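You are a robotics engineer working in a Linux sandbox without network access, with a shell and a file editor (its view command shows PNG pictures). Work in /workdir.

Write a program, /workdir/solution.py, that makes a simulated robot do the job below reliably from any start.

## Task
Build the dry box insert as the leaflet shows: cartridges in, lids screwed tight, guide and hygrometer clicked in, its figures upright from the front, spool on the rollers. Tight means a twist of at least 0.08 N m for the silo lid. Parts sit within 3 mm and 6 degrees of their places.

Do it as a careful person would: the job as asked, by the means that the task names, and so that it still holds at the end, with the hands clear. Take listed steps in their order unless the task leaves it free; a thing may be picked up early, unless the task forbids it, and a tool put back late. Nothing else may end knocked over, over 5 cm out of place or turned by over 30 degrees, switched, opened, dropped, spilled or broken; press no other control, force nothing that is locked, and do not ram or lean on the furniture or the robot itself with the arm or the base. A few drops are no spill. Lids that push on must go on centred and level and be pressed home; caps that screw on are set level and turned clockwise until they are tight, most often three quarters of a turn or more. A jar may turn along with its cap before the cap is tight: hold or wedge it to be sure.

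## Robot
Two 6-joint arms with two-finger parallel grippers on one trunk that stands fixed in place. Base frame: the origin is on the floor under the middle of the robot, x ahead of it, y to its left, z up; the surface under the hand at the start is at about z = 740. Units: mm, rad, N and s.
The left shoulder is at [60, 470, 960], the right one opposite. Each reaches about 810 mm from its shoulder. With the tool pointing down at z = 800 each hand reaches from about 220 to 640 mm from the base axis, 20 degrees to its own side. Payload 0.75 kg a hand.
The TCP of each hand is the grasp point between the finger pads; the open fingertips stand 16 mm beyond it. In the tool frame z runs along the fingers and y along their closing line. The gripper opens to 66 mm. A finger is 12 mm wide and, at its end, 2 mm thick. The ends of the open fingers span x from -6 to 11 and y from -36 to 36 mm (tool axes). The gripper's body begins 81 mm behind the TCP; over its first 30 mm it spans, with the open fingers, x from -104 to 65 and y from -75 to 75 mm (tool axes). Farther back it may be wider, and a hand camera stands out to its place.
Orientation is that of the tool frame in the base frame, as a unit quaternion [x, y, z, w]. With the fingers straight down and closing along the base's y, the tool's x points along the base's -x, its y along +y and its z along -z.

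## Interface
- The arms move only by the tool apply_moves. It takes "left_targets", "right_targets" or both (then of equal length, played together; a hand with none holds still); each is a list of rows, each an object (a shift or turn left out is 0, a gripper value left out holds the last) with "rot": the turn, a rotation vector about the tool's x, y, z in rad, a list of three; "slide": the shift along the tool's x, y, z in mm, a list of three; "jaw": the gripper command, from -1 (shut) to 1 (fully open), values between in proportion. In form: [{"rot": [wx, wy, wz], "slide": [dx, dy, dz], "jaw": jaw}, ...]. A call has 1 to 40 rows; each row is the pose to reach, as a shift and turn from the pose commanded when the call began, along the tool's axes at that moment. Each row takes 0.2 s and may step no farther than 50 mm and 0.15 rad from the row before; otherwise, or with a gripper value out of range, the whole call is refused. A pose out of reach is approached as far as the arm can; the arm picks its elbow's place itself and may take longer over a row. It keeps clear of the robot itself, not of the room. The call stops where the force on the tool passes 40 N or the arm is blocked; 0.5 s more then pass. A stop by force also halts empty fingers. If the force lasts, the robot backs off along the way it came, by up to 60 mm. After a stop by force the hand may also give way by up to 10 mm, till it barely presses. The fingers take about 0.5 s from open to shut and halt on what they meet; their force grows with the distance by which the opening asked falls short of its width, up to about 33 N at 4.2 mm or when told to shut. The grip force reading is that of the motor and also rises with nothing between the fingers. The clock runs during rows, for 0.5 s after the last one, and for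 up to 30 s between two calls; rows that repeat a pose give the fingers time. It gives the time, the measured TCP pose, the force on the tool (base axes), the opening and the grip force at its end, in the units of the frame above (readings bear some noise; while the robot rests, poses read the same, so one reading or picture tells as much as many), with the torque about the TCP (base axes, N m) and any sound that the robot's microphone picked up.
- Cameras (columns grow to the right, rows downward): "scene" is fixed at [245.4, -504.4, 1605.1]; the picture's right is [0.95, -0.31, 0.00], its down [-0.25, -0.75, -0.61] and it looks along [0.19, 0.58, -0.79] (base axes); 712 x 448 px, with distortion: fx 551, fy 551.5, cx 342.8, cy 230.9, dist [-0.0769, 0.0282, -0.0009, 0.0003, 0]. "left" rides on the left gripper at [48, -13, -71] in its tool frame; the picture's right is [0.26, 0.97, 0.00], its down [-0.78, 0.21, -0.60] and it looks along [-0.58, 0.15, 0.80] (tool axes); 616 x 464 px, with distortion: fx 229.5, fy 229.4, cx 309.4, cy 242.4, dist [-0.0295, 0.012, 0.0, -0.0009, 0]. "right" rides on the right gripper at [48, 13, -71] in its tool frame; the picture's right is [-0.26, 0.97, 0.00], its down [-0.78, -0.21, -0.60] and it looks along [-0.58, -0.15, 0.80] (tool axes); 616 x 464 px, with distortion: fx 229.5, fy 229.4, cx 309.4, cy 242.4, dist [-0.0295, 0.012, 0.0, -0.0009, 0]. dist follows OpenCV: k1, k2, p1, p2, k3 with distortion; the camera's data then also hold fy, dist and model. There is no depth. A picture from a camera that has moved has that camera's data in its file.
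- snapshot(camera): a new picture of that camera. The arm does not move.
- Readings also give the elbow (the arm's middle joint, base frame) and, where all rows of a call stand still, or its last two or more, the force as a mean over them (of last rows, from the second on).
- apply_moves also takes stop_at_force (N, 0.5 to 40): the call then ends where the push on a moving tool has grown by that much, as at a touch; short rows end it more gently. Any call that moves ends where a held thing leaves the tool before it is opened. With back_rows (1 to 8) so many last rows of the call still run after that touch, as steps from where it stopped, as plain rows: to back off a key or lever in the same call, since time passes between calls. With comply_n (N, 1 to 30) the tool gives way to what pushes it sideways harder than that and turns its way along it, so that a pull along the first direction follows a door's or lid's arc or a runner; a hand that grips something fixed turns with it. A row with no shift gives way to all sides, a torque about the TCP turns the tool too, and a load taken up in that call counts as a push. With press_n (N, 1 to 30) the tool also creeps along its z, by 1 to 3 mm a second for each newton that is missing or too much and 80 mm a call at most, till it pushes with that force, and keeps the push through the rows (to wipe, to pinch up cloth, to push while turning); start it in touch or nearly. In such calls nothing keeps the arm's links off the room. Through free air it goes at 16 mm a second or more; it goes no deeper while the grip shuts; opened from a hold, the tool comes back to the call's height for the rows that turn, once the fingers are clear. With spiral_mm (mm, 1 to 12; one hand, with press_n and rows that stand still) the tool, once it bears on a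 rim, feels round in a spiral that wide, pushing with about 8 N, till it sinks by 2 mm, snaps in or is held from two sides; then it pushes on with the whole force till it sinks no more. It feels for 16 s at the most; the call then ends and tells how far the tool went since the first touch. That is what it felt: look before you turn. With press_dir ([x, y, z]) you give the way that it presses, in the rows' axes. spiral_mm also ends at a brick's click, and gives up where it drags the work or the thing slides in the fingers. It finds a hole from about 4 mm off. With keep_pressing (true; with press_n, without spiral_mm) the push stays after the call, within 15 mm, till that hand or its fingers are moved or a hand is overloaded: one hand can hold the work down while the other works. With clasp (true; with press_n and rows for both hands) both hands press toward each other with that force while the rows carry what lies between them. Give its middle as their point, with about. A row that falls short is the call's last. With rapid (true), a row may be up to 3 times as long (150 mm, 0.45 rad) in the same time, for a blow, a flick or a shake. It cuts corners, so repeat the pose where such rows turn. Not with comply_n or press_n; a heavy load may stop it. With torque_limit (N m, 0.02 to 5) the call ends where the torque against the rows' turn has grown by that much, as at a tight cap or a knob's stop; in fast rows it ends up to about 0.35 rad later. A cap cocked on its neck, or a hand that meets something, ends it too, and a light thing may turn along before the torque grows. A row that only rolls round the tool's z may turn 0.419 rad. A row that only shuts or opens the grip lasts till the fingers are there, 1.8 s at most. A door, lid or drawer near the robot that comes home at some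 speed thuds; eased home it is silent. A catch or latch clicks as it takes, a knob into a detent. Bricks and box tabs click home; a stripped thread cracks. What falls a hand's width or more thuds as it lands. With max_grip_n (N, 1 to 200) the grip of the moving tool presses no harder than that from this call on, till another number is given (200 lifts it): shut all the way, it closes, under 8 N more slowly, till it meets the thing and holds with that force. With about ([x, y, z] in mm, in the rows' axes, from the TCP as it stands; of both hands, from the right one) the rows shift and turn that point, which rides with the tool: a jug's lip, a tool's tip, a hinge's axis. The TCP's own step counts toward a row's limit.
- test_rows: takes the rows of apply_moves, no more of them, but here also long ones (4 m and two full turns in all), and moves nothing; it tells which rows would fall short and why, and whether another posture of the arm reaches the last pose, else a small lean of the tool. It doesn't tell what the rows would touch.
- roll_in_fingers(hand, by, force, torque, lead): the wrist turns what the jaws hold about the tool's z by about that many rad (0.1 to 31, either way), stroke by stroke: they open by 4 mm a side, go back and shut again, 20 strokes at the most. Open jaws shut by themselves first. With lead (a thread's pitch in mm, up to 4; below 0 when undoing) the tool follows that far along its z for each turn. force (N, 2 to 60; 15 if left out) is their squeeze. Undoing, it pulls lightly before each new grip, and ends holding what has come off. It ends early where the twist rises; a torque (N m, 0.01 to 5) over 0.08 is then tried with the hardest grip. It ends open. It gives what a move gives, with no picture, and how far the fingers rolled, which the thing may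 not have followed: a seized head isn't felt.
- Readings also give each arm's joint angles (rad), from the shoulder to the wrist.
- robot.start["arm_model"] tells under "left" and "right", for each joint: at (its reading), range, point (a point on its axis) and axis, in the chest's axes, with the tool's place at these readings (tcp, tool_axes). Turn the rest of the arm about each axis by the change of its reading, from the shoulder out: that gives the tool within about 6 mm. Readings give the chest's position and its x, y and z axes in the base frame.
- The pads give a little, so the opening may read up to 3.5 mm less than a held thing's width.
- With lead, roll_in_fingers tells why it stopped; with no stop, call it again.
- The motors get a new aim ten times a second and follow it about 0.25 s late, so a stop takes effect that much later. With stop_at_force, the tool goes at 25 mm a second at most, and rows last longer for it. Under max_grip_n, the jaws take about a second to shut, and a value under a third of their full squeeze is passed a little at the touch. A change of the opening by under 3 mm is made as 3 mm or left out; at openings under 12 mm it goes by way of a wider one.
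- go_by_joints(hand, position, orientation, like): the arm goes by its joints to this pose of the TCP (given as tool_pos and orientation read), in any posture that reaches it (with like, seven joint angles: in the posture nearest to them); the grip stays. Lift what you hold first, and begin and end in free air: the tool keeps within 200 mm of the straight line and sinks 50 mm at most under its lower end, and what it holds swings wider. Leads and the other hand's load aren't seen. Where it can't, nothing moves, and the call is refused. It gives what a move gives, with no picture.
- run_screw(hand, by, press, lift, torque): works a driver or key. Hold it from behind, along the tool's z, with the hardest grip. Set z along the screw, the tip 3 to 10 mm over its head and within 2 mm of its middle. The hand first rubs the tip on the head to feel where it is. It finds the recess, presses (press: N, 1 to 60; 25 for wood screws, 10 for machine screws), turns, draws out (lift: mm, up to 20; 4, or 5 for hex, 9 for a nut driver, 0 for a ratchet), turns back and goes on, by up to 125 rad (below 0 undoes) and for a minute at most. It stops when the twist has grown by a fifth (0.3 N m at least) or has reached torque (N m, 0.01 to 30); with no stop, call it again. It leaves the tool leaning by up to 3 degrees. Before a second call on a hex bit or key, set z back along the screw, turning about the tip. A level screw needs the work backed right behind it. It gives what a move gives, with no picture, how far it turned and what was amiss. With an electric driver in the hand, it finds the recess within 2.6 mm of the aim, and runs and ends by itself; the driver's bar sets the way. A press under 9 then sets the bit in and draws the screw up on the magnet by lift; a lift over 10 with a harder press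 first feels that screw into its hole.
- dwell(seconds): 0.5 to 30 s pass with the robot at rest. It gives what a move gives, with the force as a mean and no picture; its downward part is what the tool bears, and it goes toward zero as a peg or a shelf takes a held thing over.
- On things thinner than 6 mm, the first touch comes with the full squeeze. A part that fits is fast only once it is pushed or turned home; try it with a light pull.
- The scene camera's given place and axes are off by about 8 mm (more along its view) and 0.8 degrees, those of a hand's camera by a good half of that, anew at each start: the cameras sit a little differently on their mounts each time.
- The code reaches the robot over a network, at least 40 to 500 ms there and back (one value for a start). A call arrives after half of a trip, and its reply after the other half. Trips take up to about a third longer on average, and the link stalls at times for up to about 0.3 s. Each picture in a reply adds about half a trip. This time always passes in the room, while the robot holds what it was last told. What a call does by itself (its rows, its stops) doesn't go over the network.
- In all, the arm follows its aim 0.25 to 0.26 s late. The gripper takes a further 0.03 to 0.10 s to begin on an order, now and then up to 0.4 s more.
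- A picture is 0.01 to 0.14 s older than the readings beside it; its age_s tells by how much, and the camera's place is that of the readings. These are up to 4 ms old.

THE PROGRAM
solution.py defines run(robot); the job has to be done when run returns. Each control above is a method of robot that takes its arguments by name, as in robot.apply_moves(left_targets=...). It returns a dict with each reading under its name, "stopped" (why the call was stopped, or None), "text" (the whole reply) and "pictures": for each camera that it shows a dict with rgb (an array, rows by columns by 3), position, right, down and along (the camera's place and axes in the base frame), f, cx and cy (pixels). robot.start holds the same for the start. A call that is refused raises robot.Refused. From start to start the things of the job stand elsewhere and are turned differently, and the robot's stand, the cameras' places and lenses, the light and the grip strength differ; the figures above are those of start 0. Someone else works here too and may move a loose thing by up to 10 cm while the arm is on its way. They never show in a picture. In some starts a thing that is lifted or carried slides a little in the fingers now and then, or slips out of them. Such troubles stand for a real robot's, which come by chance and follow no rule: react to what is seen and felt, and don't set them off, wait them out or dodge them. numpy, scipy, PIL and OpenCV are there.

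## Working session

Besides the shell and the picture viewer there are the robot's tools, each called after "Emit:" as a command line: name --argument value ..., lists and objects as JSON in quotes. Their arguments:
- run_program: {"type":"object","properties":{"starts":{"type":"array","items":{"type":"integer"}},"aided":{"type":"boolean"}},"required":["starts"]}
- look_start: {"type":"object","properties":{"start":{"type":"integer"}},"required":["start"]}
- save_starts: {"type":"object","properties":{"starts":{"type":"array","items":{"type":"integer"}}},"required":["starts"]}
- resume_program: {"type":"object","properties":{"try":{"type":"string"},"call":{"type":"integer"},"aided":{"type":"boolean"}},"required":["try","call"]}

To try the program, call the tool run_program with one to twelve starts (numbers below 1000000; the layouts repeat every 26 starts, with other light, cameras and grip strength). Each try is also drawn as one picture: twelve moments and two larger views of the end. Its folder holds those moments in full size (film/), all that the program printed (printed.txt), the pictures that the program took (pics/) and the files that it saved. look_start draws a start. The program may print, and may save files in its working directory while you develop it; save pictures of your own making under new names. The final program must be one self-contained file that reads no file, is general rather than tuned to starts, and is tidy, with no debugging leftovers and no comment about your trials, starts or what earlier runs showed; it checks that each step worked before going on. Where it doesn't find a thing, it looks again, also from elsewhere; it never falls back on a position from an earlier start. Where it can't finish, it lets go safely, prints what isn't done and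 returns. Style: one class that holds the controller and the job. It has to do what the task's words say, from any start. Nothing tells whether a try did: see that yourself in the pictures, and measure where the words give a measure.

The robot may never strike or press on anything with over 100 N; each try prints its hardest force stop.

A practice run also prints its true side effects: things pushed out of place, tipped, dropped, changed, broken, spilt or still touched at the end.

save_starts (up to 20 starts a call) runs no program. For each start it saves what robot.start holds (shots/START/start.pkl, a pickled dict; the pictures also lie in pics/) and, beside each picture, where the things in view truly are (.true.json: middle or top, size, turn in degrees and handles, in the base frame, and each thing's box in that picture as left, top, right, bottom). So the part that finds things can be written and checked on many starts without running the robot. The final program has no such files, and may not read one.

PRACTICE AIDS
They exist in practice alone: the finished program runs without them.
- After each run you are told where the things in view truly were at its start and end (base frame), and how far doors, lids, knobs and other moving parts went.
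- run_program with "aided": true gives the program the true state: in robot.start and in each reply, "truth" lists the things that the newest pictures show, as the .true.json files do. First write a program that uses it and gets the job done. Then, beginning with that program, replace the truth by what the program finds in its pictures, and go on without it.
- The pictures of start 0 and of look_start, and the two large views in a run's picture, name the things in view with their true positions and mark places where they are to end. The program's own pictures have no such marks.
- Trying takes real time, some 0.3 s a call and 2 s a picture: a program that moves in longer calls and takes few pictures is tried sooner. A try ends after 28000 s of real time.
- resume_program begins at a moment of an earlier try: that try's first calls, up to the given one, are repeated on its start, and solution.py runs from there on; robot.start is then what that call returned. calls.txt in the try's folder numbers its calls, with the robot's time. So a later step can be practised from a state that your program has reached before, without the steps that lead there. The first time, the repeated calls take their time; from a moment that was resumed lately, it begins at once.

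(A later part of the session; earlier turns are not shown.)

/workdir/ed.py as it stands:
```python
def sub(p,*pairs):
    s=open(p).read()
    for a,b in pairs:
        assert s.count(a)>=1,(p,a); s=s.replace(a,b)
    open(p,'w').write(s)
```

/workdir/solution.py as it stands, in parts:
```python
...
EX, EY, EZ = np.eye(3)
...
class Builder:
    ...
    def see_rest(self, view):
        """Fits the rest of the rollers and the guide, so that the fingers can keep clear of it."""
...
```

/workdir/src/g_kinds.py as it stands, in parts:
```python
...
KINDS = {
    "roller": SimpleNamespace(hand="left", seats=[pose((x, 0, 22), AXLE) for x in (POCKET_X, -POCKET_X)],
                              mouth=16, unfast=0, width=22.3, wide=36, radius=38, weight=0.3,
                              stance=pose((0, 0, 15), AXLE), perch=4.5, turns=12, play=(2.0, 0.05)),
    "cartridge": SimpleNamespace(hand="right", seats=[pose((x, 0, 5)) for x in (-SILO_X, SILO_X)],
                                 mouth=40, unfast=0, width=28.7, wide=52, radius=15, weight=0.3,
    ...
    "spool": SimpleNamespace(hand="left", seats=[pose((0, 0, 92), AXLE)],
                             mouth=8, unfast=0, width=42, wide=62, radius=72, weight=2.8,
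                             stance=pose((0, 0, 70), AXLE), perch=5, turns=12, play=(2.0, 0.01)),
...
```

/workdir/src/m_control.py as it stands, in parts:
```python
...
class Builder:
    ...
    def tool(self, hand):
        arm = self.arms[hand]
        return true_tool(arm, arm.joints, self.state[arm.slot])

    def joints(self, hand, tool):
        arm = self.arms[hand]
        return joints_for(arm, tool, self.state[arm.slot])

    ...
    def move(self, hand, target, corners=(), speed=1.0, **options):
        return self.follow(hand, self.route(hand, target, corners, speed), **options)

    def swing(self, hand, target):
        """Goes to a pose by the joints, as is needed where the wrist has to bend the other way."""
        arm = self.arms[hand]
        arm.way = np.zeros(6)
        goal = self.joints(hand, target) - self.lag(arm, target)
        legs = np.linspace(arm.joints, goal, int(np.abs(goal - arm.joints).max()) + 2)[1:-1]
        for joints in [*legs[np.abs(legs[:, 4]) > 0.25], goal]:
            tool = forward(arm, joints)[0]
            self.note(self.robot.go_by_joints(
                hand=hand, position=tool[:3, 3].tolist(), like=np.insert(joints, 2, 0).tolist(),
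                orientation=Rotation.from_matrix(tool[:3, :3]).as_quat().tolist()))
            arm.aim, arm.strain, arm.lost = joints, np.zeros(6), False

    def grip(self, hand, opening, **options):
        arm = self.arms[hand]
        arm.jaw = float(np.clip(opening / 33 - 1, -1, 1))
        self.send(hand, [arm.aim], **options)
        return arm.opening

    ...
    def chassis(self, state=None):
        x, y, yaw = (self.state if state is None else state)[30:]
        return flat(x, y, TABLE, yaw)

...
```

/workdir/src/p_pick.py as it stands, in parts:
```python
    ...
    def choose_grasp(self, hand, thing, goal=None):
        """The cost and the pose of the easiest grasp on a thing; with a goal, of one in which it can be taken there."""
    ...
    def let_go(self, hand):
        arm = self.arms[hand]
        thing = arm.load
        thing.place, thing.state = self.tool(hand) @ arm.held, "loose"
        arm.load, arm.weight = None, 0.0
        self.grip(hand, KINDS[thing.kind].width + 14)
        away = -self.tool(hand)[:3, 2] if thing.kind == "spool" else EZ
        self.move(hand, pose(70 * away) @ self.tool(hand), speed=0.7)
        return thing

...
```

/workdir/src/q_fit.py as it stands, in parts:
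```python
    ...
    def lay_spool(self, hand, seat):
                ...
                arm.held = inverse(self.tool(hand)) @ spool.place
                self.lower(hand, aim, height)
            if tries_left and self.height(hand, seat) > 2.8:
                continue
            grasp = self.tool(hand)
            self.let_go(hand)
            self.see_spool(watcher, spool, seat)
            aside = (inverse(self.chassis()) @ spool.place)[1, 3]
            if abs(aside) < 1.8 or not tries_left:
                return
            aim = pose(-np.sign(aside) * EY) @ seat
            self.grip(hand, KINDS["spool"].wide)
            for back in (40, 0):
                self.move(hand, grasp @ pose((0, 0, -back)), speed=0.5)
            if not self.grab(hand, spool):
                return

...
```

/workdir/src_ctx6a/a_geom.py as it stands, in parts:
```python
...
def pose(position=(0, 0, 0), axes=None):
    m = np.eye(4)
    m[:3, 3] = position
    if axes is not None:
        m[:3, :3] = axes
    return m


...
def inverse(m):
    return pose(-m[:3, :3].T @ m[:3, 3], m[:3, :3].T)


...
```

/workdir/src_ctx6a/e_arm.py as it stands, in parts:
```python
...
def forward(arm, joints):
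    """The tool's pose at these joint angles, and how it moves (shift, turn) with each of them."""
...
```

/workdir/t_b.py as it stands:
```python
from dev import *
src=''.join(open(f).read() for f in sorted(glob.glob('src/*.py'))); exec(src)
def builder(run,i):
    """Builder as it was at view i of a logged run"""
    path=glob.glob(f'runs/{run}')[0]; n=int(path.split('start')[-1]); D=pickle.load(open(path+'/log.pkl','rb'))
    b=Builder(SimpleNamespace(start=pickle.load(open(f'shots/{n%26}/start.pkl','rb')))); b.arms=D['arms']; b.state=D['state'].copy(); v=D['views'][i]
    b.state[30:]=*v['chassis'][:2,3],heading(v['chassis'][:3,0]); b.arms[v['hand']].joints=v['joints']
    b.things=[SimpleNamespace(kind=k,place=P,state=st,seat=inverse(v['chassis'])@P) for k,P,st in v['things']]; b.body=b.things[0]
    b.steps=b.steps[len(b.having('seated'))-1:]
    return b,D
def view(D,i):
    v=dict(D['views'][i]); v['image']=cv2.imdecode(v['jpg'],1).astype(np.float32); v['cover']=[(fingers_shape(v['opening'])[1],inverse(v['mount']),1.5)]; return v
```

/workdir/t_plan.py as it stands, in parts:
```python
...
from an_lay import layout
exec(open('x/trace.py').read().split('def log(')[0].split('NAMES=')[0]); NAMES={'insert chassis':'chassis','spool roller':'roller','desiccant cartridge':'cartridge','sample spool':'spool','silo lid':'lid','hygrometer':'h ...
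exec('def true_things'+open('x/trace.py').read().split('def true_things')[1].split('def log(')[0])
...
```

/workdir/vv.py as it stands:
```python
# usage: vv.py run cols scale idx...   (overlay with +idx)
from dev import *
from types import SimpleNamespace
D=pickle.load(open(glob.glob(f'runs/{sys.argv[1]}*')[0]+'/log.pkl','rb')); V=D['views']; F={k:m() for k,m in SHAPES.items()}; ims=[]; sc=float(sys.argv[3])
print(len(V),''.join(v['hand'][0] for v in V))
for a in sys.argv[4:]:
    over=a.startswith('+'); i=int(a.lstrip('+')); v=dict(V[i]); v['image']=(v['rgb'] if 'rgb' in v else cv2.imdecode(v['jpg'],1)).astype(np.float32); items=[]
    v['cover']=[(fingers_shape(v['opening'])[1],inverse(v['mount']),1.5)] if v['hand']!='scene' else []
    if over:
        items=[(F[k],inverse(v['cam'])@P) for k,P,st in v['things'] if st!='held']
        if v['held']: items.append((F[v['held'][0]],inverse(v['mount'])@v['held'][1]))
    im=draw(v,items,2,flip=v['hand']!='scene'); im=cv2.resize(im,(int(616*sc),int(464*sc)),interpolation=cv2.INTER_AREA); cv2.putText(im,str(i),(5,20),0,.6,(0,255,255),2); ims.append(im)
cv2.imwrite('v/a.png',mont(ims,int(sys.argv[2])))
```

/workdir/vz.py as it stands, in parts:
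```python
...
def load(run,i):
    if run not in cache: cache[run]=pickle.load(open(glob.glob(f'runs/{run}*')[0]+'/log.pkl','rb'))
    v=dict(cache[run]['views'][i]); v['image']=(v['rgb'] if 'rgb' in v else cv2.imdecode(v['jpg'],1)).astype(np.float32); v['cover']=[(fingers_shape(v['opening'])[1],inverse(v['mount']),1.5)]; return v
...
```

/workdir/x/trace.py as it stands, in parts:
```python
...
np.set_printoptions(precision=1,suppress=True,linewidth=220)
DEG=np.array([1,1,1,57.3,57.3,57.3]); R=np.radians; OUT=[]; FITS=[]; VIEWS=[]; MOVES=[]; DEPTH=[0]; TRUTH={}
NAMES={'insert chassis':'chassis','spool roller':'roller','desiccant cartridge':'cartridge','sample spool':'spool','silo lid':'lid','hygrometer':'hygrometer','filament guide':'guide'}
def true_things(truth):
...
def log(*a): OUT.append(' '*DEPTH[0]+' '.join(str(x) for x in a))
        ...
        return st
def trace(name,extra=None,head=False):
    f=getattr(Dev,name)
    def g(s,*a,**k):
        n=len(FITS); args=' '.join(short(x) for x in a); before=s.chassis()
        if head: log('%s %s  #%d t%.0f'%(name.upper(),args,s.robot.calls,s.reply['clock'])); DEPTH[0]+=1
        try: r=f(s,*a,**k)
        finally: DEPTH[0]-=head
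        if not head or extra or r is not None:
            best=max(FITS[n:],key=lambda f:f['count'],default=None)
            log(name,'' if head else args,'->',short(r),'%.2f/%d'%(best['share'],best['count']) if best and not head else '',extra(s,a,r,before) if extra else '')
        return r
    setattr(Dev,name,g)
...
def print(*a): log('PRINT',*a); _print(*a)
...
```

```bash
cd /workdir; sed -n 326,334p runs/027_start78/calls.txt | cut -c1-400; python3 - <<'E'
from t_b import *
D=pickle.load(open('runs/027_start78/log.pkl','rb'))
v=D['views'][90]; C=inverse(v['chassis'])
for m in D['moves']:
    if 296<m['call']<=332 and m['hand']=='left':
        T=C@m['tool']; print(m['call'],T[:3,3].round(1),'z',T[:3,2].round(3),'y',T[:3,1].round(3),'err',m['err'].round(1),'aim-j',((m['aim']-m['joints'])*1000).round(0))
E
python3 vv.py 027_start78 3 0.85 89 93 97 90 94 98
```

```text
326 667.2 s snapshot
327 668.6 s apply_moves
328 668.8 s snapshot
329 670.0 s apply_moves
330 671.1 s apply_moves
331 673.0 s apply_moves
332 673.2 s snapshot
333 674.8 s apply_moves
334 676.3 s apply_moves
299 [ -2.4   2.8 152.2] z [-0.01 -1.   -0.  ] y [-0.01 -0.    1.  ] err [0.6 2.  1. ] aim-j [  5.  -6. -21.  16.  -5.   7.]
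301 [ -3.6   2.1 142.3] z [-0.01 -1.   -0.  ] y [-0.01 -0.    1.  ] err [-0.3  1.8 -1.2] aim-j [  3.  -9. -22.  17.  -6.   1.]
303 [ -3.5   1.7 138.8] z [-0.01 -1.   -0.  ] y [-0.01 -0.    1.  ] err [-0.1  1.6 -1. ] aim-j [  3. -10. -19.  17.  -5.   0.]
305 [ -2.4  72.1 138.6] z [-0.01 -1.    0.  ] y [-0.01  0.    1.  ] err [ 0.4  0.4 -1.8] aim-j [ -2. -15.  -0.   3.  -1.  -1.]
308 [ -4.3  41.9 138.1] z [-0.01 -1.   -0.01] y [-0.02 -0.01  1.  ] err [-0.7  0.8 -0.8] aim-j [  1. -38.  -4.   9.   2.   5.]
309 [ -4.3   2.2 137.3] z [-0.01 -1.   -0.01] y [-0.01 -0.01  1.  ] err [-0.2  0.9 -1.5] aim-j [  2. -37.  -6.  10.  -1.   2.]
312 [ -2.9  -0.3 151.2] z [-0.01 -1.   -0.01] y [-0.02 -0.01  1.  ] err [-0.2  0.1  0.1] aim-j [  1. -44. -16.  14.  -4.   2.]
314 [ -2.2   0.5 143.4] z [-0.01 -1.   -0.01] y [-0.02 -0.01  1.  ] err [ 0.4 -0.1  0.3] aim-j [ -2. -13. -15.  14.  -7.  -1.]
316 [ -1.4   0.5 140.8] z [-0.02 -1.   -0.01] y [-0.02 -0.01  1.  ] err [ 1.2 -0.3  1.3] aim-j [  2. -17.  -2.  12.   2.  -6.]
318 [  0.   72.5 140.2] z [-0.01 -1.   -0.01] y [-0.03 -0.01  1.  ] err [1.9 1.4 0. ] aim-j [  1. -11.  -3.   3.  -1.   4.]
321 [ -1.9  41.2 141.3] z [-0.02 -1.   -0.02] y [-0.03 -0.02  1.  ] err [-0.3  1.2  0.1] aim-j [  3. -33. -11.  11.  -1.   9.]
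322 [ -2.    0.8 139.5] z [-0.02 -1.   -0.02] y [-0.03 -0.01  1.  ] err [-0.1  0.6 -1.3] aim-j [  2. -42.   4.  13.   4.  -1.]
325 [ -2.8  -1.4 146.4] z [-0.03 -1.   -0.04] y [-0.01 -0.04  1.  ] err [-0.5  1.3 -4.3] aim-j [  3. -48. -20.   9.  -2.   6.]
327 [ -2.5  -1.5 142.4] z [-0.03 -1.   -0.04] y [-0.01 -0.03  1.  ] err [-0.6  1.4  0.2] aim-j [  3.  -8. -21.  18.  -5.   5.]
329 [ -1.5  -1.5 139.7] z [-0.03 -1.   -0.04] y [-0.01 -0.04  1.  ] err [-0.1  0.7  0.6] aim-j [  3.  -9. -18.  17.  -1.   5.]
331 [ -2.5  60.1 139.8] z [-0.04 -1.   -0.04] y [-0.   -0.04  1.  ] err [-8.7 -3.2 -5.2] aim-j [-16.  -6. -34.   6.  -7.  14.]
104 llllllllllrrrrrrrrrrrrrrllllllllllllrrrrrrrrrrrrrrrrrrrrrrrrrrrrrrrrrrrrrrrrrllllllllllrrrrrrrrrrrrrrrrr
```

View /workdir/v/a.png

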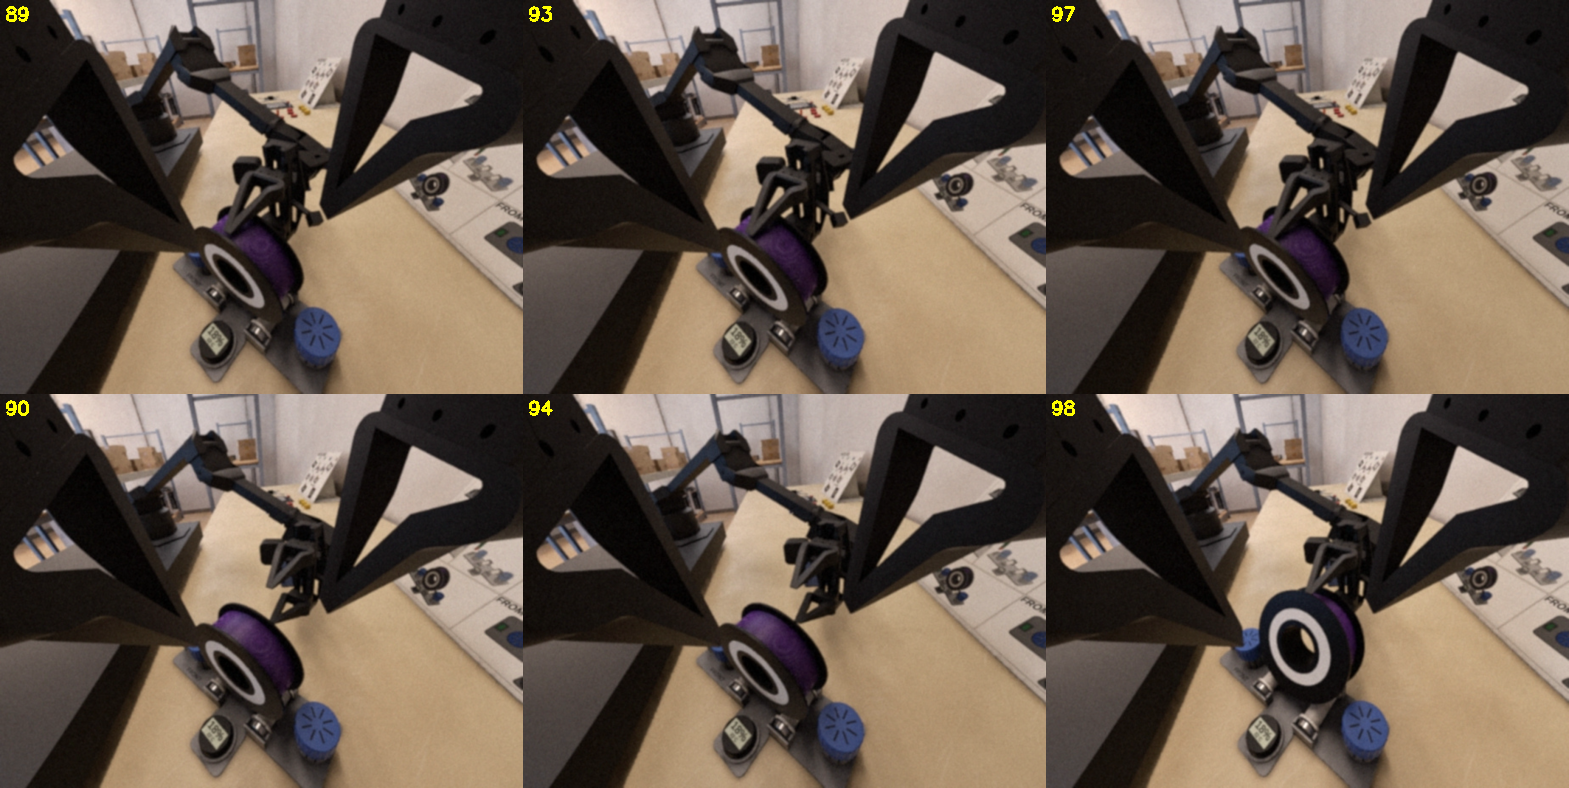

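```bash
cd /workdir; for s in 78 93; do echo == $s; sed -n '/PRINT Setback: the spool and/,$p' runs/027_start$s/trace.txt | grep -v "survey\|see_chassis.*True" | head -36 | cut -c1-190; done; sed -n 333,388p runs/027_start78/calls.txt | awk '{printf "%s:%s ",$1,$4}'
```

```text
== 78
PRINT Setback: the spool and the chassis don't show together.
RECOVER   #332 t673
 FAR left [-1.5  1.9 -7.3] at [403.  21. 900.]
BUILD spool [ 0.  0. 92.]  #336 t678
 SITS right spool@[361. -28. 832.] [ 0.  0. 92.] 0  #336 t678
  see v99 spool@[362. -28. 832.] 3 0.10 (3 0.04) -> False 0.24/84 [ 0.  0. 92.] TRUTH [384.0, -2.0, 834.0] tilt 87
  FAR left [ 1.7  2.9 -6.2] at [401.  23. 980.]
  SAID heard: thud
  see v100 spool@[362. -28. 832.] 3 0.10 (3 0.04) -> False 0.15/36 [ 0.  0. 92.] TRUTH [586.0, 564.0, 762.0] tilt 0
  see v101 spool@[362. -28. 832.] 3 0.10 (3 0.04) -> False 0.09/30 [ 0.  0. 92.] TRUTH [586.0, 564.0, 762.0] tilt 0
  see v102 spool@[363. -28. 832.] 3 0.10 (3 0.04) -> False 0.12/35 [ 0.  0. 92.] TRUTH [586.0, 564.0, 762.0] tilt 0
  see v103 spool@[362. -28. 832.] 3 0.10 (3 0.04) -> False 0.12/32 [ 0.  0. 92.] TRUTH [586.0, 564.0, 762.0] tilt 0
 sits  -> False  
 TAKE_BACK left [ 0.  0. 92.]  #350 t704
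  PICK left spool@[361. -28. 832.] [361. -23. 878.]  #350 t704
PRINT Setback: it found no way there; nothing moved.
RECOVER   #353 t712
BUILD spool [ 0.  0. 92.]  #357 t716
 PICK left spool@[361. -28. 832.] [361. -23. 878.]  #357 t716
PRINT Setback: it found no way there; nothing moved.
RECOVER   #358 t718
BUILD spool [ 0.  0. 92.]  #362 t722
 PICK left spool@[361. -28. 832.] [361. -23. 878.]  #362 t722
PRINT Setback: it found no way there; nothing moved.
RECOVER   #363 t723
BUILD spool [ 0.  0. 92.]  #367 t727
 PICK left spool@[361. -28. 832.] [361. -23. 878.]  #367 t727
PRINT Setback: it found no way there; nothing moved.
RECOVER   #368 t728
BUILD spool [ 0.  0. 92.]  #372 t732
 PICK left spool@[361. -28. 832.] [361. -23. 878.]  #372 t732
PRINT Setback: it found no way there; nothing moved.
RECOVER   #373 t734
PRINT Not done: spool.
END roller  TRUE[-40.4   0.3  22. ] y-90 t23 TRUE[40.3  0.4 22. ] y90 t7
END cartridge 
== 93
PRINT Setback: the spool and the chassis don't show together.
RECOVER   #311 t595
BUILD spool [ 0.  0. 92.]  #315 t599
 SITS right spool@[373. -29. 832.] [ 0.  0. 92.] 0  #315 t599
  see v90 spool@[373. -29. 832.] 3 0.10 (3 0.04) -> False 0.22/80 [ 0.  0. 92.] TRUTH [400.0, 1.0, 834.0] tilt 87
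  see v91 spool@[373. -29. 832.] 3 0.10 (3 0.04) -> False 0.17/46 [ 0.  0. 92.] TRUTH [419.0, 28.0, 784.0] tilt 19
  see v92 spool@[373. -29. 832.] 3 0.10 (3 0.04) -> False 0.14/41 [ 0.  0. 92.] TRUTH [419.0, 28.0, 784.0] tilt 19
  see v93 spool@[374. -29. 832.] 3 0.10 (3 0.04) -> False 0.15/45 [ 0.  0. 92.] TRUTH [419.0, 28.0, 784.0] tilt 19
  see v94 spool@[374. -30. 832.] 3 0.10 (3 0.04) -> False 0.19/53 [ 0.  0. 92.] TRUTH [419.0, 28.0, 784.0] tilt 19
 sits  -> False   TRUE[-0.1 73.2 44. ] y69 t19
 TAKE_BACK left [ 0.  0. 92.]  #329 t622
  PICK left spool@[373. -29. 832.] [373. -24. 878.]  #329 t622
   see v95 spool@[373. -29. 832.] -> False 0.08/14 [-1. -0. 92.] TRUTH [419.0, 28.0, 784.0] tilt 19
   LOSE left spool@[373. -29. 832.]  #337 t637
    see v96 rest@[396. 293. 739.] -> False 0.00/0 
    see v97 rest@[396. 293. 739.] -> True 0.93/95 
    see v98 rest@[398. 294. 739.] -> False 0.00/0 
    see v99 rest@[398. 294. 739.] -> False 0.75/6 
    see v100 rest@[398. 294. 739.] -> True 0.96/44 
    see v101 rest@[397. 295. 737.] -> True 0.94/77 
    see v102 rest@[399. 293. 739.] -> False 0.00/0 
    see v103 rest@[399. 293. 739.] -> True 0.96/103 
    see v104 rest@[397. 293. 738.] -> True 0.95/39 
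    see v105 rest@[396. 295. 738.] -> False 0.00/0 
    see v106 rest@[396. 295. 738.] -> True 0.96/98 
    see v107 rest@[396. 293. 737.] -> True 0.88/21 
    see v108 rest@[398. 293. 737.] -> False 0.00/0 
    see v109 rest@[398. 293. 737.] -> False 0.00/0 
    see v110 rest@[398. 293. 737.] -> False 0.00/0 
    see v111 rest@[398. 293. 737.] -> True 1.00/25 
    see v112 rest@[397. 298. 737.] -> False 0.00/0 
    see v113 rest@[397. 298. 737.] -> True 1.00/26 
    see v114 rest@[398. 299. 738.] -> False 0.00/0 
    see v115 rest@[398. 299. 738.] -> True 0.98/49 
    see v116 rest@[398. 301. 738.] -> False 0.00/0 
    see v117 rest@[398. 301. 738.] -> True 1.00/25 
333:apply_moves 334:apply_moves 335:apply_moves 336:apply_moves 337:snapshot 338:apply_moves 339:go_by_joints 340:go_by_joints 341:go_by_joints 342:apply_moves 343:apply_moves 344:snapshot 345:apply_moves 346:snapshot 347:apply_moves 348:snapshot 349:apply_moves 350:snapshot 351:apply_moves 352:apply_moves 353:go_by_joints 354:apply_moves 355:apply_moves 356:apply_moves 357:apply_moves 358:apply_moves 359:apply_moves 360:apply_moves 361:apply_moves 362:apply_moves 363:apply_moves 364:apply_moves 365:apply_moves 366:apply_moves 367:apply_moves 368:apply_moves 369:apply_moves 370:apply_moves 371:apply_moves 372:apply_moves 373:apply_moves 374:apply_moves 375:apply_moves 376:apply_moves 377:apply_moves 378:apply_moves 379:snapshot 380:snapshot 381:snapshot 
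```

```bash
cd /workdir; python3 - <<'E'
from t_b import *
b,D=builder('027_start78',103)
arm=b.arms['left']; print('now',arm.joints,b.tool('left')[:3,3], 'right',b.tool('right')[:3,3],arm.limits)
sp=[t for t in b.things if t.kind=='spool'][0]; sp.state='loose'
g=b.choose_grasp('left',sp,b.chassis()@KINDS['spool'].seats[0])[1]@pose((0,0,-85))
T=pose((*g[:2,3],1000),g[:3,:3]); goal=b.joints('left',T); print('goal',goal,T[:3,3])
legs=np.linspace(arm.joints,goal,int(np.abs(goal-arm.joints).max())+2)
for j in legs: print(j,forward(arm,j)[0][:3,3],forward(arm,j)[0][:3,2])
for m in D['moves']:
    if 348<m['call']<360: print(m['call'],m['hand'],m['joints'],m['tool'][:3,3])
E
```

```text
now [-0.2  -0.34  2.19  0.04  1.29  0.11] [300.8  519.1  980.99] right [ 341.84 -124.28  913.38] [[-3.05 -1.82  0.03 -3.05 -1.83 -3.05]
 [ 3.05  1.22  3.11  3.05  2.2   3.05]]
goal [ 0.52  0.94  0.93 -1.6  -1.76 -0.3 ] [ 418.86   41.08 1000.  ]
[-0.2  -0.34  2.19  0.04  1.29  0.11] [301.74 511.88 980.97] [ 0.01 -0.03 -1.  ]
[-0.02 -0.02  1.88 -0.37  0.53  0.01] [ 539.8   516.58 1039.67] [ 0.7   0.2  -0.69]
[ 0.16  0.3   1.56 -0.78 -0.23 -0.09] [ 675.11  338.37 1120.63] [ 0.94 -0.32 -0.12]
[ 0.34  0.62  1.25 -1.19 -1.   -0.19] [ 603.87  113.29 1111.72] [ 0.32 -0.94  0.14]
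[ 0.52  0.94  0.93 -1.6  -1.76 -0.3 ] [ 420.18   38.2  1007.08] [-0.65 -0.76  0.03]
349 right [ 0.79  0.15  2.    0.41  0.61 -0.78] [ 341.34 -124.61  913.48]
351 right [-0.21 -0.34  2.19 -0.01  1.33  0.06] [ 300.34 -519.64  980.99]
352 left [-0.21 -0.34  2.19  0.04  1.29  0.11] [299.88 519.5  980.44]
355 left [-0.03 -0.02  1.89 -0.37  0.53  0.01] [ 536.46  523.42 1034.37]
357 right [-0.21 -0.34  2.19 -0.01  1.33  0.06] [ 301.12 -519.89  981.84]
358 left [-0.03 -0.03  1.89 -0.37  0.53  0.01] [ 536.76  523.31 1034.76]
```

```bash
cd /workdir; python3 - <<'E'
from ed import sub
sub('src/g_kinds.py',('width=42, wide=62','width=42, wide=66'))
sub('src/m_control.py',('int(np.abs(goal - arm.joints).max()) + 2','int(2 * np.abs(goal - arm.joints).max()) + 2'))
sub('src/p_pick.py',('''        self.grip(hand, KINDS[thing.kind].width + 14)
        away = -self.tool(hand)[:3, 2] if thing.kind == "spool" else EZ
        self.move(hand, pose(70 * away) @ self.tool(hand), speed=0.7)
''','''        opening, away = (66, -self.tool(hand)[:3, 2]) if thing.kind == "spool" else (KINDS[thing.kind].width + 14, EZ)
        self.grip(hand, opening)
        self.move(hand, pose(70 * away) @ self.tool(hand), speed=0.7)
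'''))
sub('src/q_fit.py',('''            self.grip(hand, KINDS["spool"].wide)
''',''))
sub('x/trace.py',("        if not head or extra or r is not None:","        if (not head or extra or r is not None) and not (name=='see' and QUIET[0]):"),
("TRUTH={}\n","TRUTH={}; QUIET=[0]\n"),
("def trace(name","""    def see_rest(s,*a):
        QUIET[0]+=1; r=super().see_rest(*a); QUIET[0]-=1; return r
    def see_neighbours(s,*a):
        QUIET[0]+=1; super().see_neighbours(*a); QUIET[0]-=1
def trace(name"""))
E
python3 t_plan.py 2>&1 | tail -28 | cut -c1-200
python3 build.py x/trace.py; sed -i 's/if abs(aside) < 1.8 or not tries_left/if not tries_left/; s/aim = pose(-np.sign(aside) \* EY) @ seat/aim = seat/' solution.py; grep -n "if not tries_left" solution.py
```

```text
0 |r96 p0 16/16 g29>375,-12,-39 r0 r20 c0 c40 l0 l0 h20 g10 s7 8s
1 |r-96 p0 8/8 g26>370,-20,-37 r0 r20 c0 c0 l0 l0 h45 g10 s7 11s
2 |r96 p0 8/8 g31>385,-33,-26 r0 r20 c0 c10 l0 l:stage h20 g10 s16 9s
3 |r99 p20 17/18 g7>400,-16,-41 |l-96 p0 2/2 g35>385,-16,-31 r0 r20 c0 c10 l0 l:stage h45 g10 s11 12s
4 |r96 p0 13/13 g19>362,-2,-39 r0 r20 c0 c20 l0 l:stage h20 g10 s7 10s
5 |r96 p0 16/16 g26>368,-28,-39 r0 r20 c0 c0 l0 l:stage h20 g10 s7 10s
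6 |r96 p0 11/11 g25>377,-25,-28 r0 r20 c0 c0 l0 l0 h30 g10 s9 12s
7 |l-96 p0 4/4 g29>380,-17,-29 r0 r20 c0 c0 l0 l:stage h30 g10 s6 11s
8 |r-96 p0 12/12 g32>380,-24,-33 r0 r20 c0 c0 l0 l0 h20 g10 s7 13s
9 |l-96 p0 7/7 g21>363,-8,-39 r0 r20 c0 c0 l:stage l:stage h50 g10 s8 10s
10 |l-98 p10 13/13 g24>370,-22,-38 r0 r20 c0 c0 l:stage l:stage h0 g10 s6 11s
11 |r96 p0 21/21 g19>359,-2,-47 r0 r20 c0 c0 l0 l0 h30 g10 |r40 p10 2/2 g27>374,-2,-36 s7 17s
12 |r96 p0 17/17 g23>380,-21,-34 r0 r20 c0 c0 l0 l0 h20 g10 s12 14s
13 |l-96 p0 13/13 g27>360,-41,-46 r0 r20 c0 c10 l0 l:stage h20 g10 |r40 p10 2/2 g27>375,-26,-36 s7 12s
14 |r-97 p10 12/12 g30>372,-16,-39 r0 r20 c0 c0 l0 l0 h30 g10 s7 13s
15 |r96 p0 17/17 g26>376,-27,-34 r0 r20 c0 c0 l0 l0 h30 g10 s11 11s
16 |r96 p0 19/19 g22>373,-32,-29 r0 r20 c0 c0 l0 l0 h30 g10 s6 11s
17 |r-97 p10 12/12 g23>387,-17,-33 r0 r20 c0 c0 l0 l:stage h40 g10 s11 10s
18 |l-96 p0 13/13 g10>384,-15,-33 r0 r20 c0 c0 l0 l0 h30 g10 s7 12s
19 |r-98 p10 13/13 g29>383,-19,-39 r0 r20 c0 c0 l0 l0 h20 g10 s9 12s
20 |r-98 p10 13/13 g22>376,-34,-26 r0 r20 c0 c0 l0 l0 h20 g10 s8 12s
21 |r-96 p0 6/6 g11>383,-32,-21 r0 r20 c0 c20 l0 l0 h30 g10 s28 10s
22 |r96 p0 7/7 g22>367,-19,-39 r0 r20 c0 c0 l0 l0 h10 g10 s7 11s
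23 |r98 p10 15/15 g27>369,-20,-39 r0 r20 c0 c10 l0 l0 h20 g10 s7 11s
24 |l-40 p0 19/19 g27>382,-11,-33 r10 r20 c0 c0 l0 l:stage h30 g10 s7 10s
25 |l-98 p10 11/11 g22>377,-13,-24 r0 r20 c0 c0 l0 l:stage h20 g10 s6 11s
1911 lines
1612:            if not tries_left:
```

Emit:
run_program --starts '[78,93,88,79,81,82,83,84]' --aided true

```text
start 78: the program ran to its end; ended at 699 s after 367 calls; force stops 0; side effects: none; picture: runs/028_start78/film.png
truly, at the start (base frame, mm): insert chassis middle [383.0, -19.0, 762.0], turned 171.0 degrees; spool roller middle [487.0, 314.0, 760.0], turned -3.0 degrees; spool roller middle [487.0, 246.0, 759.0], turned 135.0 degrees; desiccant cartridge middle [605.0, -23.0, 767.0], turned 155.0 degrees; desiccant cartridge middle [373.0, -190.0, 767.0], turned -77.0 degrees; sample spool middle [617.0, 385.0, 815.0], turned -112.0 degrees; silo lid middle [506.0, -173.0, 754.0], turned -112.0 degrees; silo lid middle [622.0, -282.0, 754.0], turned -86.0 degrees; hygrometer middle [653.0, -200.0, 750.0], turned -33.0 degrees; filament guide middle [490.0, 366.0, 785.0], turned -93.0 degrees; roller rest middle [487.0, 308.0, 750.0], turned -93.0 degrees
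truly, at the end (base frame, mm): insert chassis middle [329.0, -32.0, 762.0], turned -42.0 degrees; spool roller middle [331.0, 3.0, 762.0], turned -132.0 degrees; spool roller middle [391.0, -51.0, 762.0], turned 48.0 degrees; sample spool middle [361.0, -24.0, 832.0], turned 138.0 degrees; silo lid middle [287.0, 42.0, 790.0], turned 22.0 degrees; silo lid middle [435.0, -90.0, 790.0], turned -73.0 degrees; hygrometer middle [316.0, -75.0, 755.0], turned -41.0 degrees; filament guide middle [252.0, 73.0, 786.0], turned -42.0 degrees; roller rest middle [486.0, 311.0, 750.0], turned -93.0 degrees; spool chock middle [617.0, 385.0, 752.0], turned -112.0 degrees
The insert is built.

start 93: the program ran to its end; ended at 602 s after 324 calls; force stops 0; side effects: none; picture: runs/028_start93/film.png
truly, at the start (base frame, mm): insert chassis middle [536.0, -36.0, 762.0], turned 166.0 degrees; spool roller middle [400.0, 296.0, 760.0], turned 3.0 degrees; spool roller middle [409.0, 210.0, 757.0], turned 142.0 degrees; desiccant cartridge middle [435.0, -222.0, 767.0], turned -54.0 degrees; desiccant cartridge middle [494.0, -204.0, 767.0], turned 97.0 degrees; sample spool middle [617.0, 326.0, 815.0], turned -56.0 degrees; silo lid middle [580.0, -198.0, 754.0], turned -87.0 degrees; silo lid middle [553.0, -336.0, 754.0], turned -92.0 degrees; hygrometer middle [679.0, -243.0, 750.0], turned -89.0 degrees; filament guide middle [397.0, 348.0, 785.0], turned -87.0 degrees; roller rest middle [400.0, 291.0, 750.0], turned -87.0 degrees; spool chock middle [617.0, 326.0, 752.0], turned -56.0 degrees
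truly, at the end (base frame, mm): insert chassis middle [345.0, -41.0, 762.0], turned -35.0 degrees; spool roller middle [409.0, -52.0, 762.0], turned 55.0 degrees; sample spool middle [374.0, -30.0, 832.0], turned 145.0 degrees; silo lid middle [457.0, -85.0, 790.0], turned -177.0 degrees; roller rest middle [399.0, 293.0, 750.0], turned -87.0 degrees; spool chock middle [618.0, 325.0, 752.0], turned -56.0 degrees
The insert is built.

start 88: the program ran to its end; ended at 787 s after 368 calls; force stops 0; side effects: none; picture: runs/028_start88/film.png
truly, at the start (base frame, mm): insert chassis middle [528.0, -32.0, 762.0], turned -8.0 degrees; spool roller middle [411.0, 173.0, 760.0], turned 17.0 degrees; spool roller middle [440.0, 123.0, 760.0], turned 19.0 degrees; desiccant cartridge middle [489.0, -287.0, 767.0], turned -117.0 degrees; desiccant cartridge middle [415.0, -302.0, 767.0], turned -111.0 degrees; sample spool middle [624.0, 230.0, 815.0], turned -123.0 degrees; silo lid middle [638.0, -314.0, 754.0], turned -102.0 degrees; silo lid middle [691.0, -391.0, 754.0], turned -62.0 degrees; hygrometer middle [599.0, -235.0, 750.0], turned -61.0 degrees; filament guide middle [396.0, 223.0, 785.0], turned -73.0 degrees; roller rest middle [412.0, 168.0, 750.0], turned -73.0 degrees
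truly, at the end (base frame, mm): insert chassis middle [332.0, -39.0, 762.0], turned -40.0 degrees; spool roller middle [333.0, -4.0, 762.0], turned -130.0 degrees; spool roller middle [395.0, -56.0, 762.0], turned -130.0 degrees; sample spool middle [364.0, -30.0, 832.0], turned 140.0 degrees; silo lid middle [288.0, 34.0, 790.0], turned 149.0 degrees; silo lid middle [439.0, -94.0, 790.0], turned -33.0 degrees; hygrometer middle [320.0, -82.0, 755.0], turned -40.0 degrees; filament guide middle [252.0, 64.0, 786.0], turned -40.0 degrees; roller rest middle [411.0, 171.0, 750.0], turned -73.0 degrees
The insert is built.

start 79: the program ran to its end; ended at 714 s after 367 calls; force stops 0; side effects: none; picture: runs/028_start79/film.png
truly, at the start (base frame, mm): insert chassis middle [468.0, -37.0, 762.0], turned 22.0 degrees; spool roller middle [516.0, 236.0, 760.0], turned 26.0 degrees; spool roller middle [540.0, 186.0, 760.0], turned 26.0 degrees; desiccant cartridge middle [500.0, -205.0, 767.0], turned -91.0 degrees; desiccant cartridge middle [525.0, -304.0, 767.0], turned -123.0 degrees; sample spool middle [673.0, 336.0, 815.0], turned -94.0 degrees; silo lid middle [561.0, -199.0, 754.0], turned 100.0 degrees; silo lid middle [600.0, -334.0, 754.0], turned 61.0 degrees; hygrometer middle [715.0, -229.0, 750.0], turned -83.0 degrees; filament guide middle [494.0, 283.0, 785.0], turned -64.0 degrees; roller rest middle [519.0, 230.0, 750.0], turned -64.0 degrees
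truly, at the end (base frame, mm): insert chassis middle [331.0, -32.0, 762.0], turned -41.0 degrees; spool roller middle [331.0, 3.0, 762.0], turned -131.0 degrees; spool roller middle [393.0, -50.0, 762.0], turned -131.0 degrees; sample spool middle [362.0, -24.0, 832.0], turned 139.0 degrees; silo lid middle [437.0, -89.0, 790.0], turned 10.0 degrees; silo lid middle [287.0, 41.0, 790.0], turned -153.0 degrees; filament guide middle [252.0, 72.0, 786.0], turned -40.0 degrees; roller rest middle [516.0, 234.0, 750.0], turned -65.0 degrees
Setback: the hygrometer isn't in its seat.
The insert is built.

start 81: the program ran to its end; ended at 700 s after 350 calls; force stops 0; side effects: none; picture: runs/028_start81/film.png
truly, at the start (base frame, mm): insert chassis middle [574.0, 6.0, 762.0], turned 169.0 degrees; spool roller middle [500.0, 255.0, 760.0], turned 37.0 degrees; spool roller middle [533.0, 211.0, 760.0], turned 37.0 degrees; desiccant cartridge middle [558.0, -142.0, 767.0], turned -92.0 degrees; desiccant cartridge middle [359.0, -201.0, 767.0], turned -112.0 degrees; sample spool middle [696.0, 248.0, 815.0], turned -69.0 degrees; silo lid middle [601.0, -218.0, 754.0], turned -27.0 degrees; silo lid middle [631.0, -335.0, 754.0], turned -129.0 degrees; hygrometer middle [686.0, -188.0, 750.0], turned -55.0 degrees; filament guide middle [468.0, 296.0, 785.0], turned -53.0 degrees; roller rest middle [503.0, 250.0, 750.0], turned -53.0 degrees
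truly, at the end (base frame, mm): sample spool middle [370.0, -29.0, 832.0], turned 145.0 degrees; silo lid middle [451.0, -86.0, 790.0], turned -29.0 degrees; roller rest middle [500.0, 254.0, 750.0], turned -53.0 degrees
The insert is built.

start 82: the program ran to its end; ended at 700 s after 348 calls; force stops 0; side effects: none; picture: runs/028_start82/film.png
truly, at the start (base frame, mm): insert chassis middle [445.0, 104.0, 762.0], turned -159.0 degrees; spool roller middle [377.0, 341.0, 760.0], turned 31.0 degrees; spool roller middle [405.0, 294.0, 760.0], turned 31.0 degrees; desiccant cartridge middle [582.0, -75.0, 767.0], turned 34.0 degrees; desiccant cartridge middle [468.0, -124.0, 767.0], turned -85.0 degrees; sample spool middle [710.0, 365.0, 815.0], turned -109.0 degrees; silo lid middle [564.0, -137.0, 754.0], turned -90.0 degrees; silo lid middle [467.0, -195.0, 754.0], turned -92.0 degrees; hygrometer middle [635.0, -202.0, 750.0], turned -20.0 degrees; filament guide middle [350.0, 386.0, 785.0], turned -59.0 degrees; roller rest middle [380.0, 336.0, 750.0], turned -59.0 degrees
truly, at the end (base frame, mm): insert chassis middle [337.0, -12.0, 762.0], turned -44.0 degrees; spool roller middle [340.0, 23.0, 762.0], turned -134.0 degrees; spool roller middle [398.0, -33.0, 762.0], turned -134.0 degrees; sample spool middle [369.0, -6.0, 832.0], turned 136.0 degrees; silo lid middle [440.0, -74.0, 790.0], turned -94.0 degrees; silo lid middle [298.0, 64.0, 790.0], turned 24.0 degrees; hygrometer middle [322.0, -54.0, 755.0], turned -44.0 degrees; filament guide middle [264.0, 96.0, 786.0], turned -43.0 degrees; roller rest middle [379.0, 336.0, 750.0], turned -59.0 degrees
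The insert is built.

start 83: the program ran to its end; ended at 783 s after 369 calls; force stops 0; side effects: none; picture: runs/028_start83/film.png
truly, at the start (base frame, mm): insert chassis middle [466.0, -110.0, 762.0], turned 170.0 degrees; spool roller middle [439.0, 241.0, 760.0], turned -34.0 degrees; spool roller middle [409.0, 195.0, 760.0], turned -34.0 degrees; desiccant cartridge middle [490.0, -238.0, 767.0], turned -98.0 degrees; desiccant cartridge middle [490.0, -319.0, 767.0], turned -75.0 degrees; sample spool middle [610.0, 145.0, 815.0], turned -113.0 degrees; silo lid middle [581.0, -256.0, 754.0], turned -113.0 degrees; silo lid middle [667.0, -356.0, 754.0], turned -68.0 degrees; hygrometer middle [673.0, -259.0, 750.0], turned 163.0 degrees; filament guide middle [468.0, 284.0, 785.0], turned -124.0 degrees; roller rest middle [436.0, 236.0, 750.0], turned -124.0 degrees
truly, at the end (base frame, mm): insert chassis middle [356.0, -39.0, 762.0], turned -35.0 degrees; sample spool middle [387.0, -28.0, 832.0], turned 145.0 degrees; silo lid middle [468.0, -84.0, 790.0], turned -48.0 degrees; hygrometer middle [348.0, -83.0, 755.0], turned -34.0 degrees; roller rest middle [436.0, 238.0, 750.0], turned -124.0 degrees
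solution.py:1887: RuntimeWarning: invalid value encountered in arcsin
  trace('see_load',lambda s,a,r,b:'%s tilt %.1f'%(s.arms[a[0]['hand']].held[:3,3],np.degrees(np.arcsin(s.arms[a[0]['hand']].held[0,2]))))
The insert is built.

start 84: the program ran to its end; ended at 729 s after 336 calls; force stops 0; side effects: none; picture: runs/028_start84/film.png
truly, at the start (base frame, mm): insert chassis middle [488.0, 7.0, 762.0], turned -129.0 degrees; spool roller middle [556.0, 323.0, 760.0], turned 24.0 degrees; spool roller middle [579.0, 273.0, 760.0], turned 24.0 degrees; desiccant cartridge middle [450.0, -218.0, 767.0], turned -89.0 degrees; desiccant cartridge middle [506.0, -297.0, 767.0], turned -88.0 degrees; sample spool middle [716.0, 240.0, 815.0], turned -83.0 degrees; silo lid middle [533.0, -194.0, 754.0], turned -62.0 degrees; silo lid middle [583.0, -292.0, 754.0], turned -80.0 degrees; hygrometer middle [688.0, -233.0, 750.0], turned -79.0 degrees; filament guide middle [535.0, 370.0, 785.0], turned -66.0 degrees
truly, at the end (base frame, mm): insert chassis middle [338.0, -33.0, 762.0], turned -35.0 degrees; spool roller middle [336.0, 2.0, 762.0], turned -125.0 degrees; spool roller middle [402.0, -45.0, 762.0], turned 55.0 degrees; sample spool middle [368.0, -23.0, 832.0], turned 145.0 degrees; silo lid middle [450.0, -79.0, 790.0], turned -147.0 degrees; silo lid middle [288.0, 36.0, 790.0], turned 76.0 degrees; hygrometer middle [330.0, -77.0, 755.0], turned -36.0 degrees; filament guide middle [250.0, 63.0, 786.0], turned -35.0 degrees; roller rest middle [557.0, 319.0, 750.0], turned -65.0 degrees
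The insert is built.
```

```bash
cd /workdir; sed -i "s/np.arcsin(s.arms\[a\[0\]\['hand'\]\].held\[0,2\])/np.arcsin(np.clip(s.arms[a[0]['hand']].held[0,2],-1,1))/" x/trace.py; python3 t_lay.py 028 | awk '{for(i=1;i<=NF;i++) if($i=="before") printf "%s %s>%s; ", substr($1,10), $(i+1), $(i+3)}'; echo; cat ts.py; python3 ts.py 028 7 | cut -c1-250
```

```text
78 0.3>0.4; 78 -0.4>-0.4; 78 0.4>0.4; 79 0.0>0.8; 79 -0.7>-0.6; 79 0.0>-0.6; 81 -0.5>-1.0; 81 -1.0>-0.8; 81 -0.2>0.0; 82 -0.5>-0.5; 82 -0.5>0.3; 82 -0.4>-0.5; 83 -0.2>0.6; 83 -0.2>0.6; 83 0.6>-0.2; 84 -0.2>0.6; 84 -1.8>-1.6; 84 -1.0>-1.6; 88 -0.4>0.5; 88 0.3>1.2; 88 0.3>0.5; 93 1.2>1.4; 93 0.0>0.0; 93 -0.2>-1.4; 
# usage: ts.py runprefix  -> the notable lines of each trace
import sys,glob,re
for d in sorted(glob.glob(f'runs/{sys.argv[1]}*')):
    try: L=open(d+'/trace.txt').read().splitlines()
    except OSError: continue
    print('==',d[5:],' '.join(re.sub(r'\s+',' ',l[4:].replace('TRUE','')) for l in L if l.startswith('END')))
    step=''; n=0
    for l in L:
        s=re.sub(r'\s+',' ',l.strip())
        if s.startswith('BUILD'): step=s.split()[1][:4]
        if (('-> False' in s and not (s.startswith('see_chassis') and not step)) or s.startswith(('PRINT S','PRINT N','PRINT The h','HEAVE','SET_DOWN','LOSE','Trace')) or (s.startswith('press') and ' 8 ' in s)
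            or (s.startswith('SAID') and 'snap' not in s and 'torque grew' not in s) or (s.startswith('DRAG') and step)):
            n+=1
            if n<=int((sys.argv+[14])[2]): print('  ',step,s[:150])
== 028_start78 roller [-40.4 0.3 22. ] y-90 t23 [40.3 0.4 22. ] y90 t7 cartridge  lid [-99.2 -0.1 36. ] y64 t0 [99.1 0.8 36. ] y-31 t0 hygrometer [ 0.6 -67.7 5. ] y1 t0 guide [-146. -0.5 5. ] y0 t0 spool [-0.1 0.4 92. ] y90 t90
   lid tighten -> False roll -1.21 F[-1. -1. 8.]
   lid SET_DOWN right #201 t394
   lid see_chassis v64 -> False 0.39/58 [0. 0. 0.]
   lid lower right [99. 0. 36.] 4.50 -> False [1.2 0.5 9.4] F[ 0. -0. 13.]
   lid SAID the right tool went since the first touch: [-1.3, -3.5, -5.1] | stopped in row 6 (right hand): it sank and bears again, or is held from two sides
   lid press right 8 -> None [101. -2. 40.] F[-0. -0. 10.]
== 028_start79 roller [-41.5 -0.6 22. ] y-90 t22 [40.1 0.1 22. ] y-90 t8 cartridge  lid [98.9 -0.5 36. ] y51 t0 [-99.6 -0.8 36. ] y-112 t0 hygrometer [ -0.1 -68. 5. ] y0 t0 guide [-146.4 -0.3 5. ] y1 t0 spool [-0.4 -0.6 92. ] y90 t90
   lid SAID the right tool went since the first touch: [0.5, -5.1, -5.4]
   lid press right 8 -> None [101. -3. 39.] F[ 1. -0. 10.]
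   hygr lower right [ 0. -68. 5.] 1 -> False [2.5 1.8 6.4] F[-5. -8. 11.]
   hygr SAID the right tool went since the first touch: [-6.3, -4.1, -4.5]
   hygr press right 8 -> None [ -2. -72. 7.] F[-0. -2. 11.]
   hygr sits -> False TRUE[ -0. -66.6 6. ] y4 t0
   hygr PRINT Setback: the hygrometer isn't in its seat.
== 028_start81 roller [-41. -0.1 22. ] y-90 t23 [39.4 0.1 22. ] y-90 t22 cartridge  lid [98.2 -0.2 36. ] y6 t0 [-99.9 0.3 36. ] y-94 t0 hygrometer [ -0.6 -68.2 5. ] y-1 t0 guide [-146.5 0.6 5. ] y0 t0 spool [-0.8 0. 92. ] y90 t90
   lid SET_DOWN right #192 t405
== 028_start82 roller [-40.7 0.3 22. ] y-90 t38 [40. 0.3 22. ] y-90 t7 cartridge  lid [98.7 -0. 36. ] y-50 t0 [-99.3 0.6 36. ] y68 t0 hygrometer [ -0.1 -67.6 5. ] y0 t0 guide [-146. -0. 5.] y1 t0 spool [ 0.4 -0.5 92. ] y90 t90
   lid SET_DOWN right #185 t377
   lid SAID the right tool went since the first touch: [-1.3, -3.9, -5.7]
   lid press right 8 -> None [98. -3. 37.] F[ 2. -0. 10.]
   hygr lower right [ 0. -68. 5.] 1 -> False [0.2 0.7 6. ] F[-4. -5. 14.]
   hygr SAID the right tool went since the first touch: [-0.6, 0.2, -4.0]
   hygr press right 8 -> None [ -1. -68. 7.] F[-2. -2. 10.]
   guid lower left [-146. 0. 5.] 5 -> False [-0.2 -0.2 10.6] F[-1. 3. 14.]
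== 028_start83 roller [-40.2 0.5 22. ] y-90 t22 [40.8 -0.1 22. ] y-90 t24 cartridge  lid [-99.3 -0.6 36. ] y64 t0 [99.1 0.4 36. ] y-13 t0 hygrometer [ 0.2 -67.6 5. ] y1 t0 guide [-145.3 -1. 5. ] y-179 t0 spool [ 0.6 -0.2 92. ] y90 t90
   lid tighten -> False roll -1.51 F[ 4. 9. 14.]
   lid SAID right hand out of reach, approached as far as the arm can: row 1 (row 1: the arm can't take that pose from this posture; short by 0.0 mm and 0.05
   lid SET_DOWN right #195 t421
   hygr lower right [ 0. -68. 5.] 1 -> False [1.2 0.6 5.8] F[-1. -3. 12.]
   hygr SAID the right tool went since the first touch: [-0.1, 3.3, -3.9]
   hygr press right 8 -> None [ -2. -64. 7.] F[ 0. -2. 10.]
   spoo DRAG right [ 40. -34. 30.] 32 .. #293 t660
== 028_start84 roller [-40.2 0.5 22. ] y-90 t23 [40.8 -0.1 22. ] y90 t23 cartridge  lid [99.6 -0.4 36. ] y-112 t0 [-99. 0.8 36. ] y111 t0 hygrometer [ 0.2 -67.6 5. ] y-1 t0 guide [-145.6 1.2 5. ] y0 t0 spool [ 0.3 -1.6 92. ] y90 t90
   lid SAID the right tool went since the first touch: [0.6, -5.7, -5.2]
   lid press right 8 -> None [101. -4. 39.] F[ 0. 1. 10.]
   hygr lower right [ 0. -68. 5.] 1 -> False [1.4 1.6 6. ] F[ -7. -11. 13.]
   hygr SAID the right tool went since the first touch: [-0.6, -0.6, -4.4]
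   hygr press right 8 -> None [ -1. -67. 7.] F[-2. -2. 10.]
   guid lower left [-146. 0. 5.] 5 -> False [ 2. -1.4 12.8] F[ 1. -1. 18.]
   guid press left 8 -> None [-146. -1. 6.] F[ 0. 0. 10.]
== 028_start88 roller [-40.2 0.5 22. ] y-90 t23 [40.7 0.5 22. ] y-90 t23 cartridge  lid [-99.1 0.6 36. ] y-171 t0 [98.8 -0.4 36. ] y7 t0 hygrometer [ -0.1 -67.7 5. ] y-0 t0 guide [-146. 0.5 5. ] y-0 t0 spool [ 0.2 0.5 92. ] y90 t90
   cart see v41 cartridge@[ 489. -287. 742.] -> False 0.00/0 TRUTH [537.0, -222.0, 767.0] tilt 0
   cart LOSE right cartridge@[ 489. -287. 742.] #116 t241
   cart lose -> False
   cart pick -> False open 52.4 pitch 0
   lid SET_DOWN right #145 t296
   lid SET_DOWN right #202 t451
   guid see v80 guide@[395. 229. 743.] -> False 0.45/36 TRUTH [395.0, 226.0, 785.0] tilt 0
== 028_start93 roller [-41. -0.1 22. ] y-90 t22 [40.2 0.7 22. ] y90 t68 cartridge  lid [98.5 1.2 36. ] y-142 t0 [-99.3 -0.6 36. ] y93 t0 hygrometer [ 0.2 -67.6 5. ] y0 t0 guide [-146.7 -0.8 5. ] y1 t0 spool [-1.1 -1.4 92. ] y90 t90
   lid SAID right hand out of reach, approached as far as the arm can: row 1 (row 1: the arm can't take that pose from this posture; short by 0.0 mm and 0.07
```

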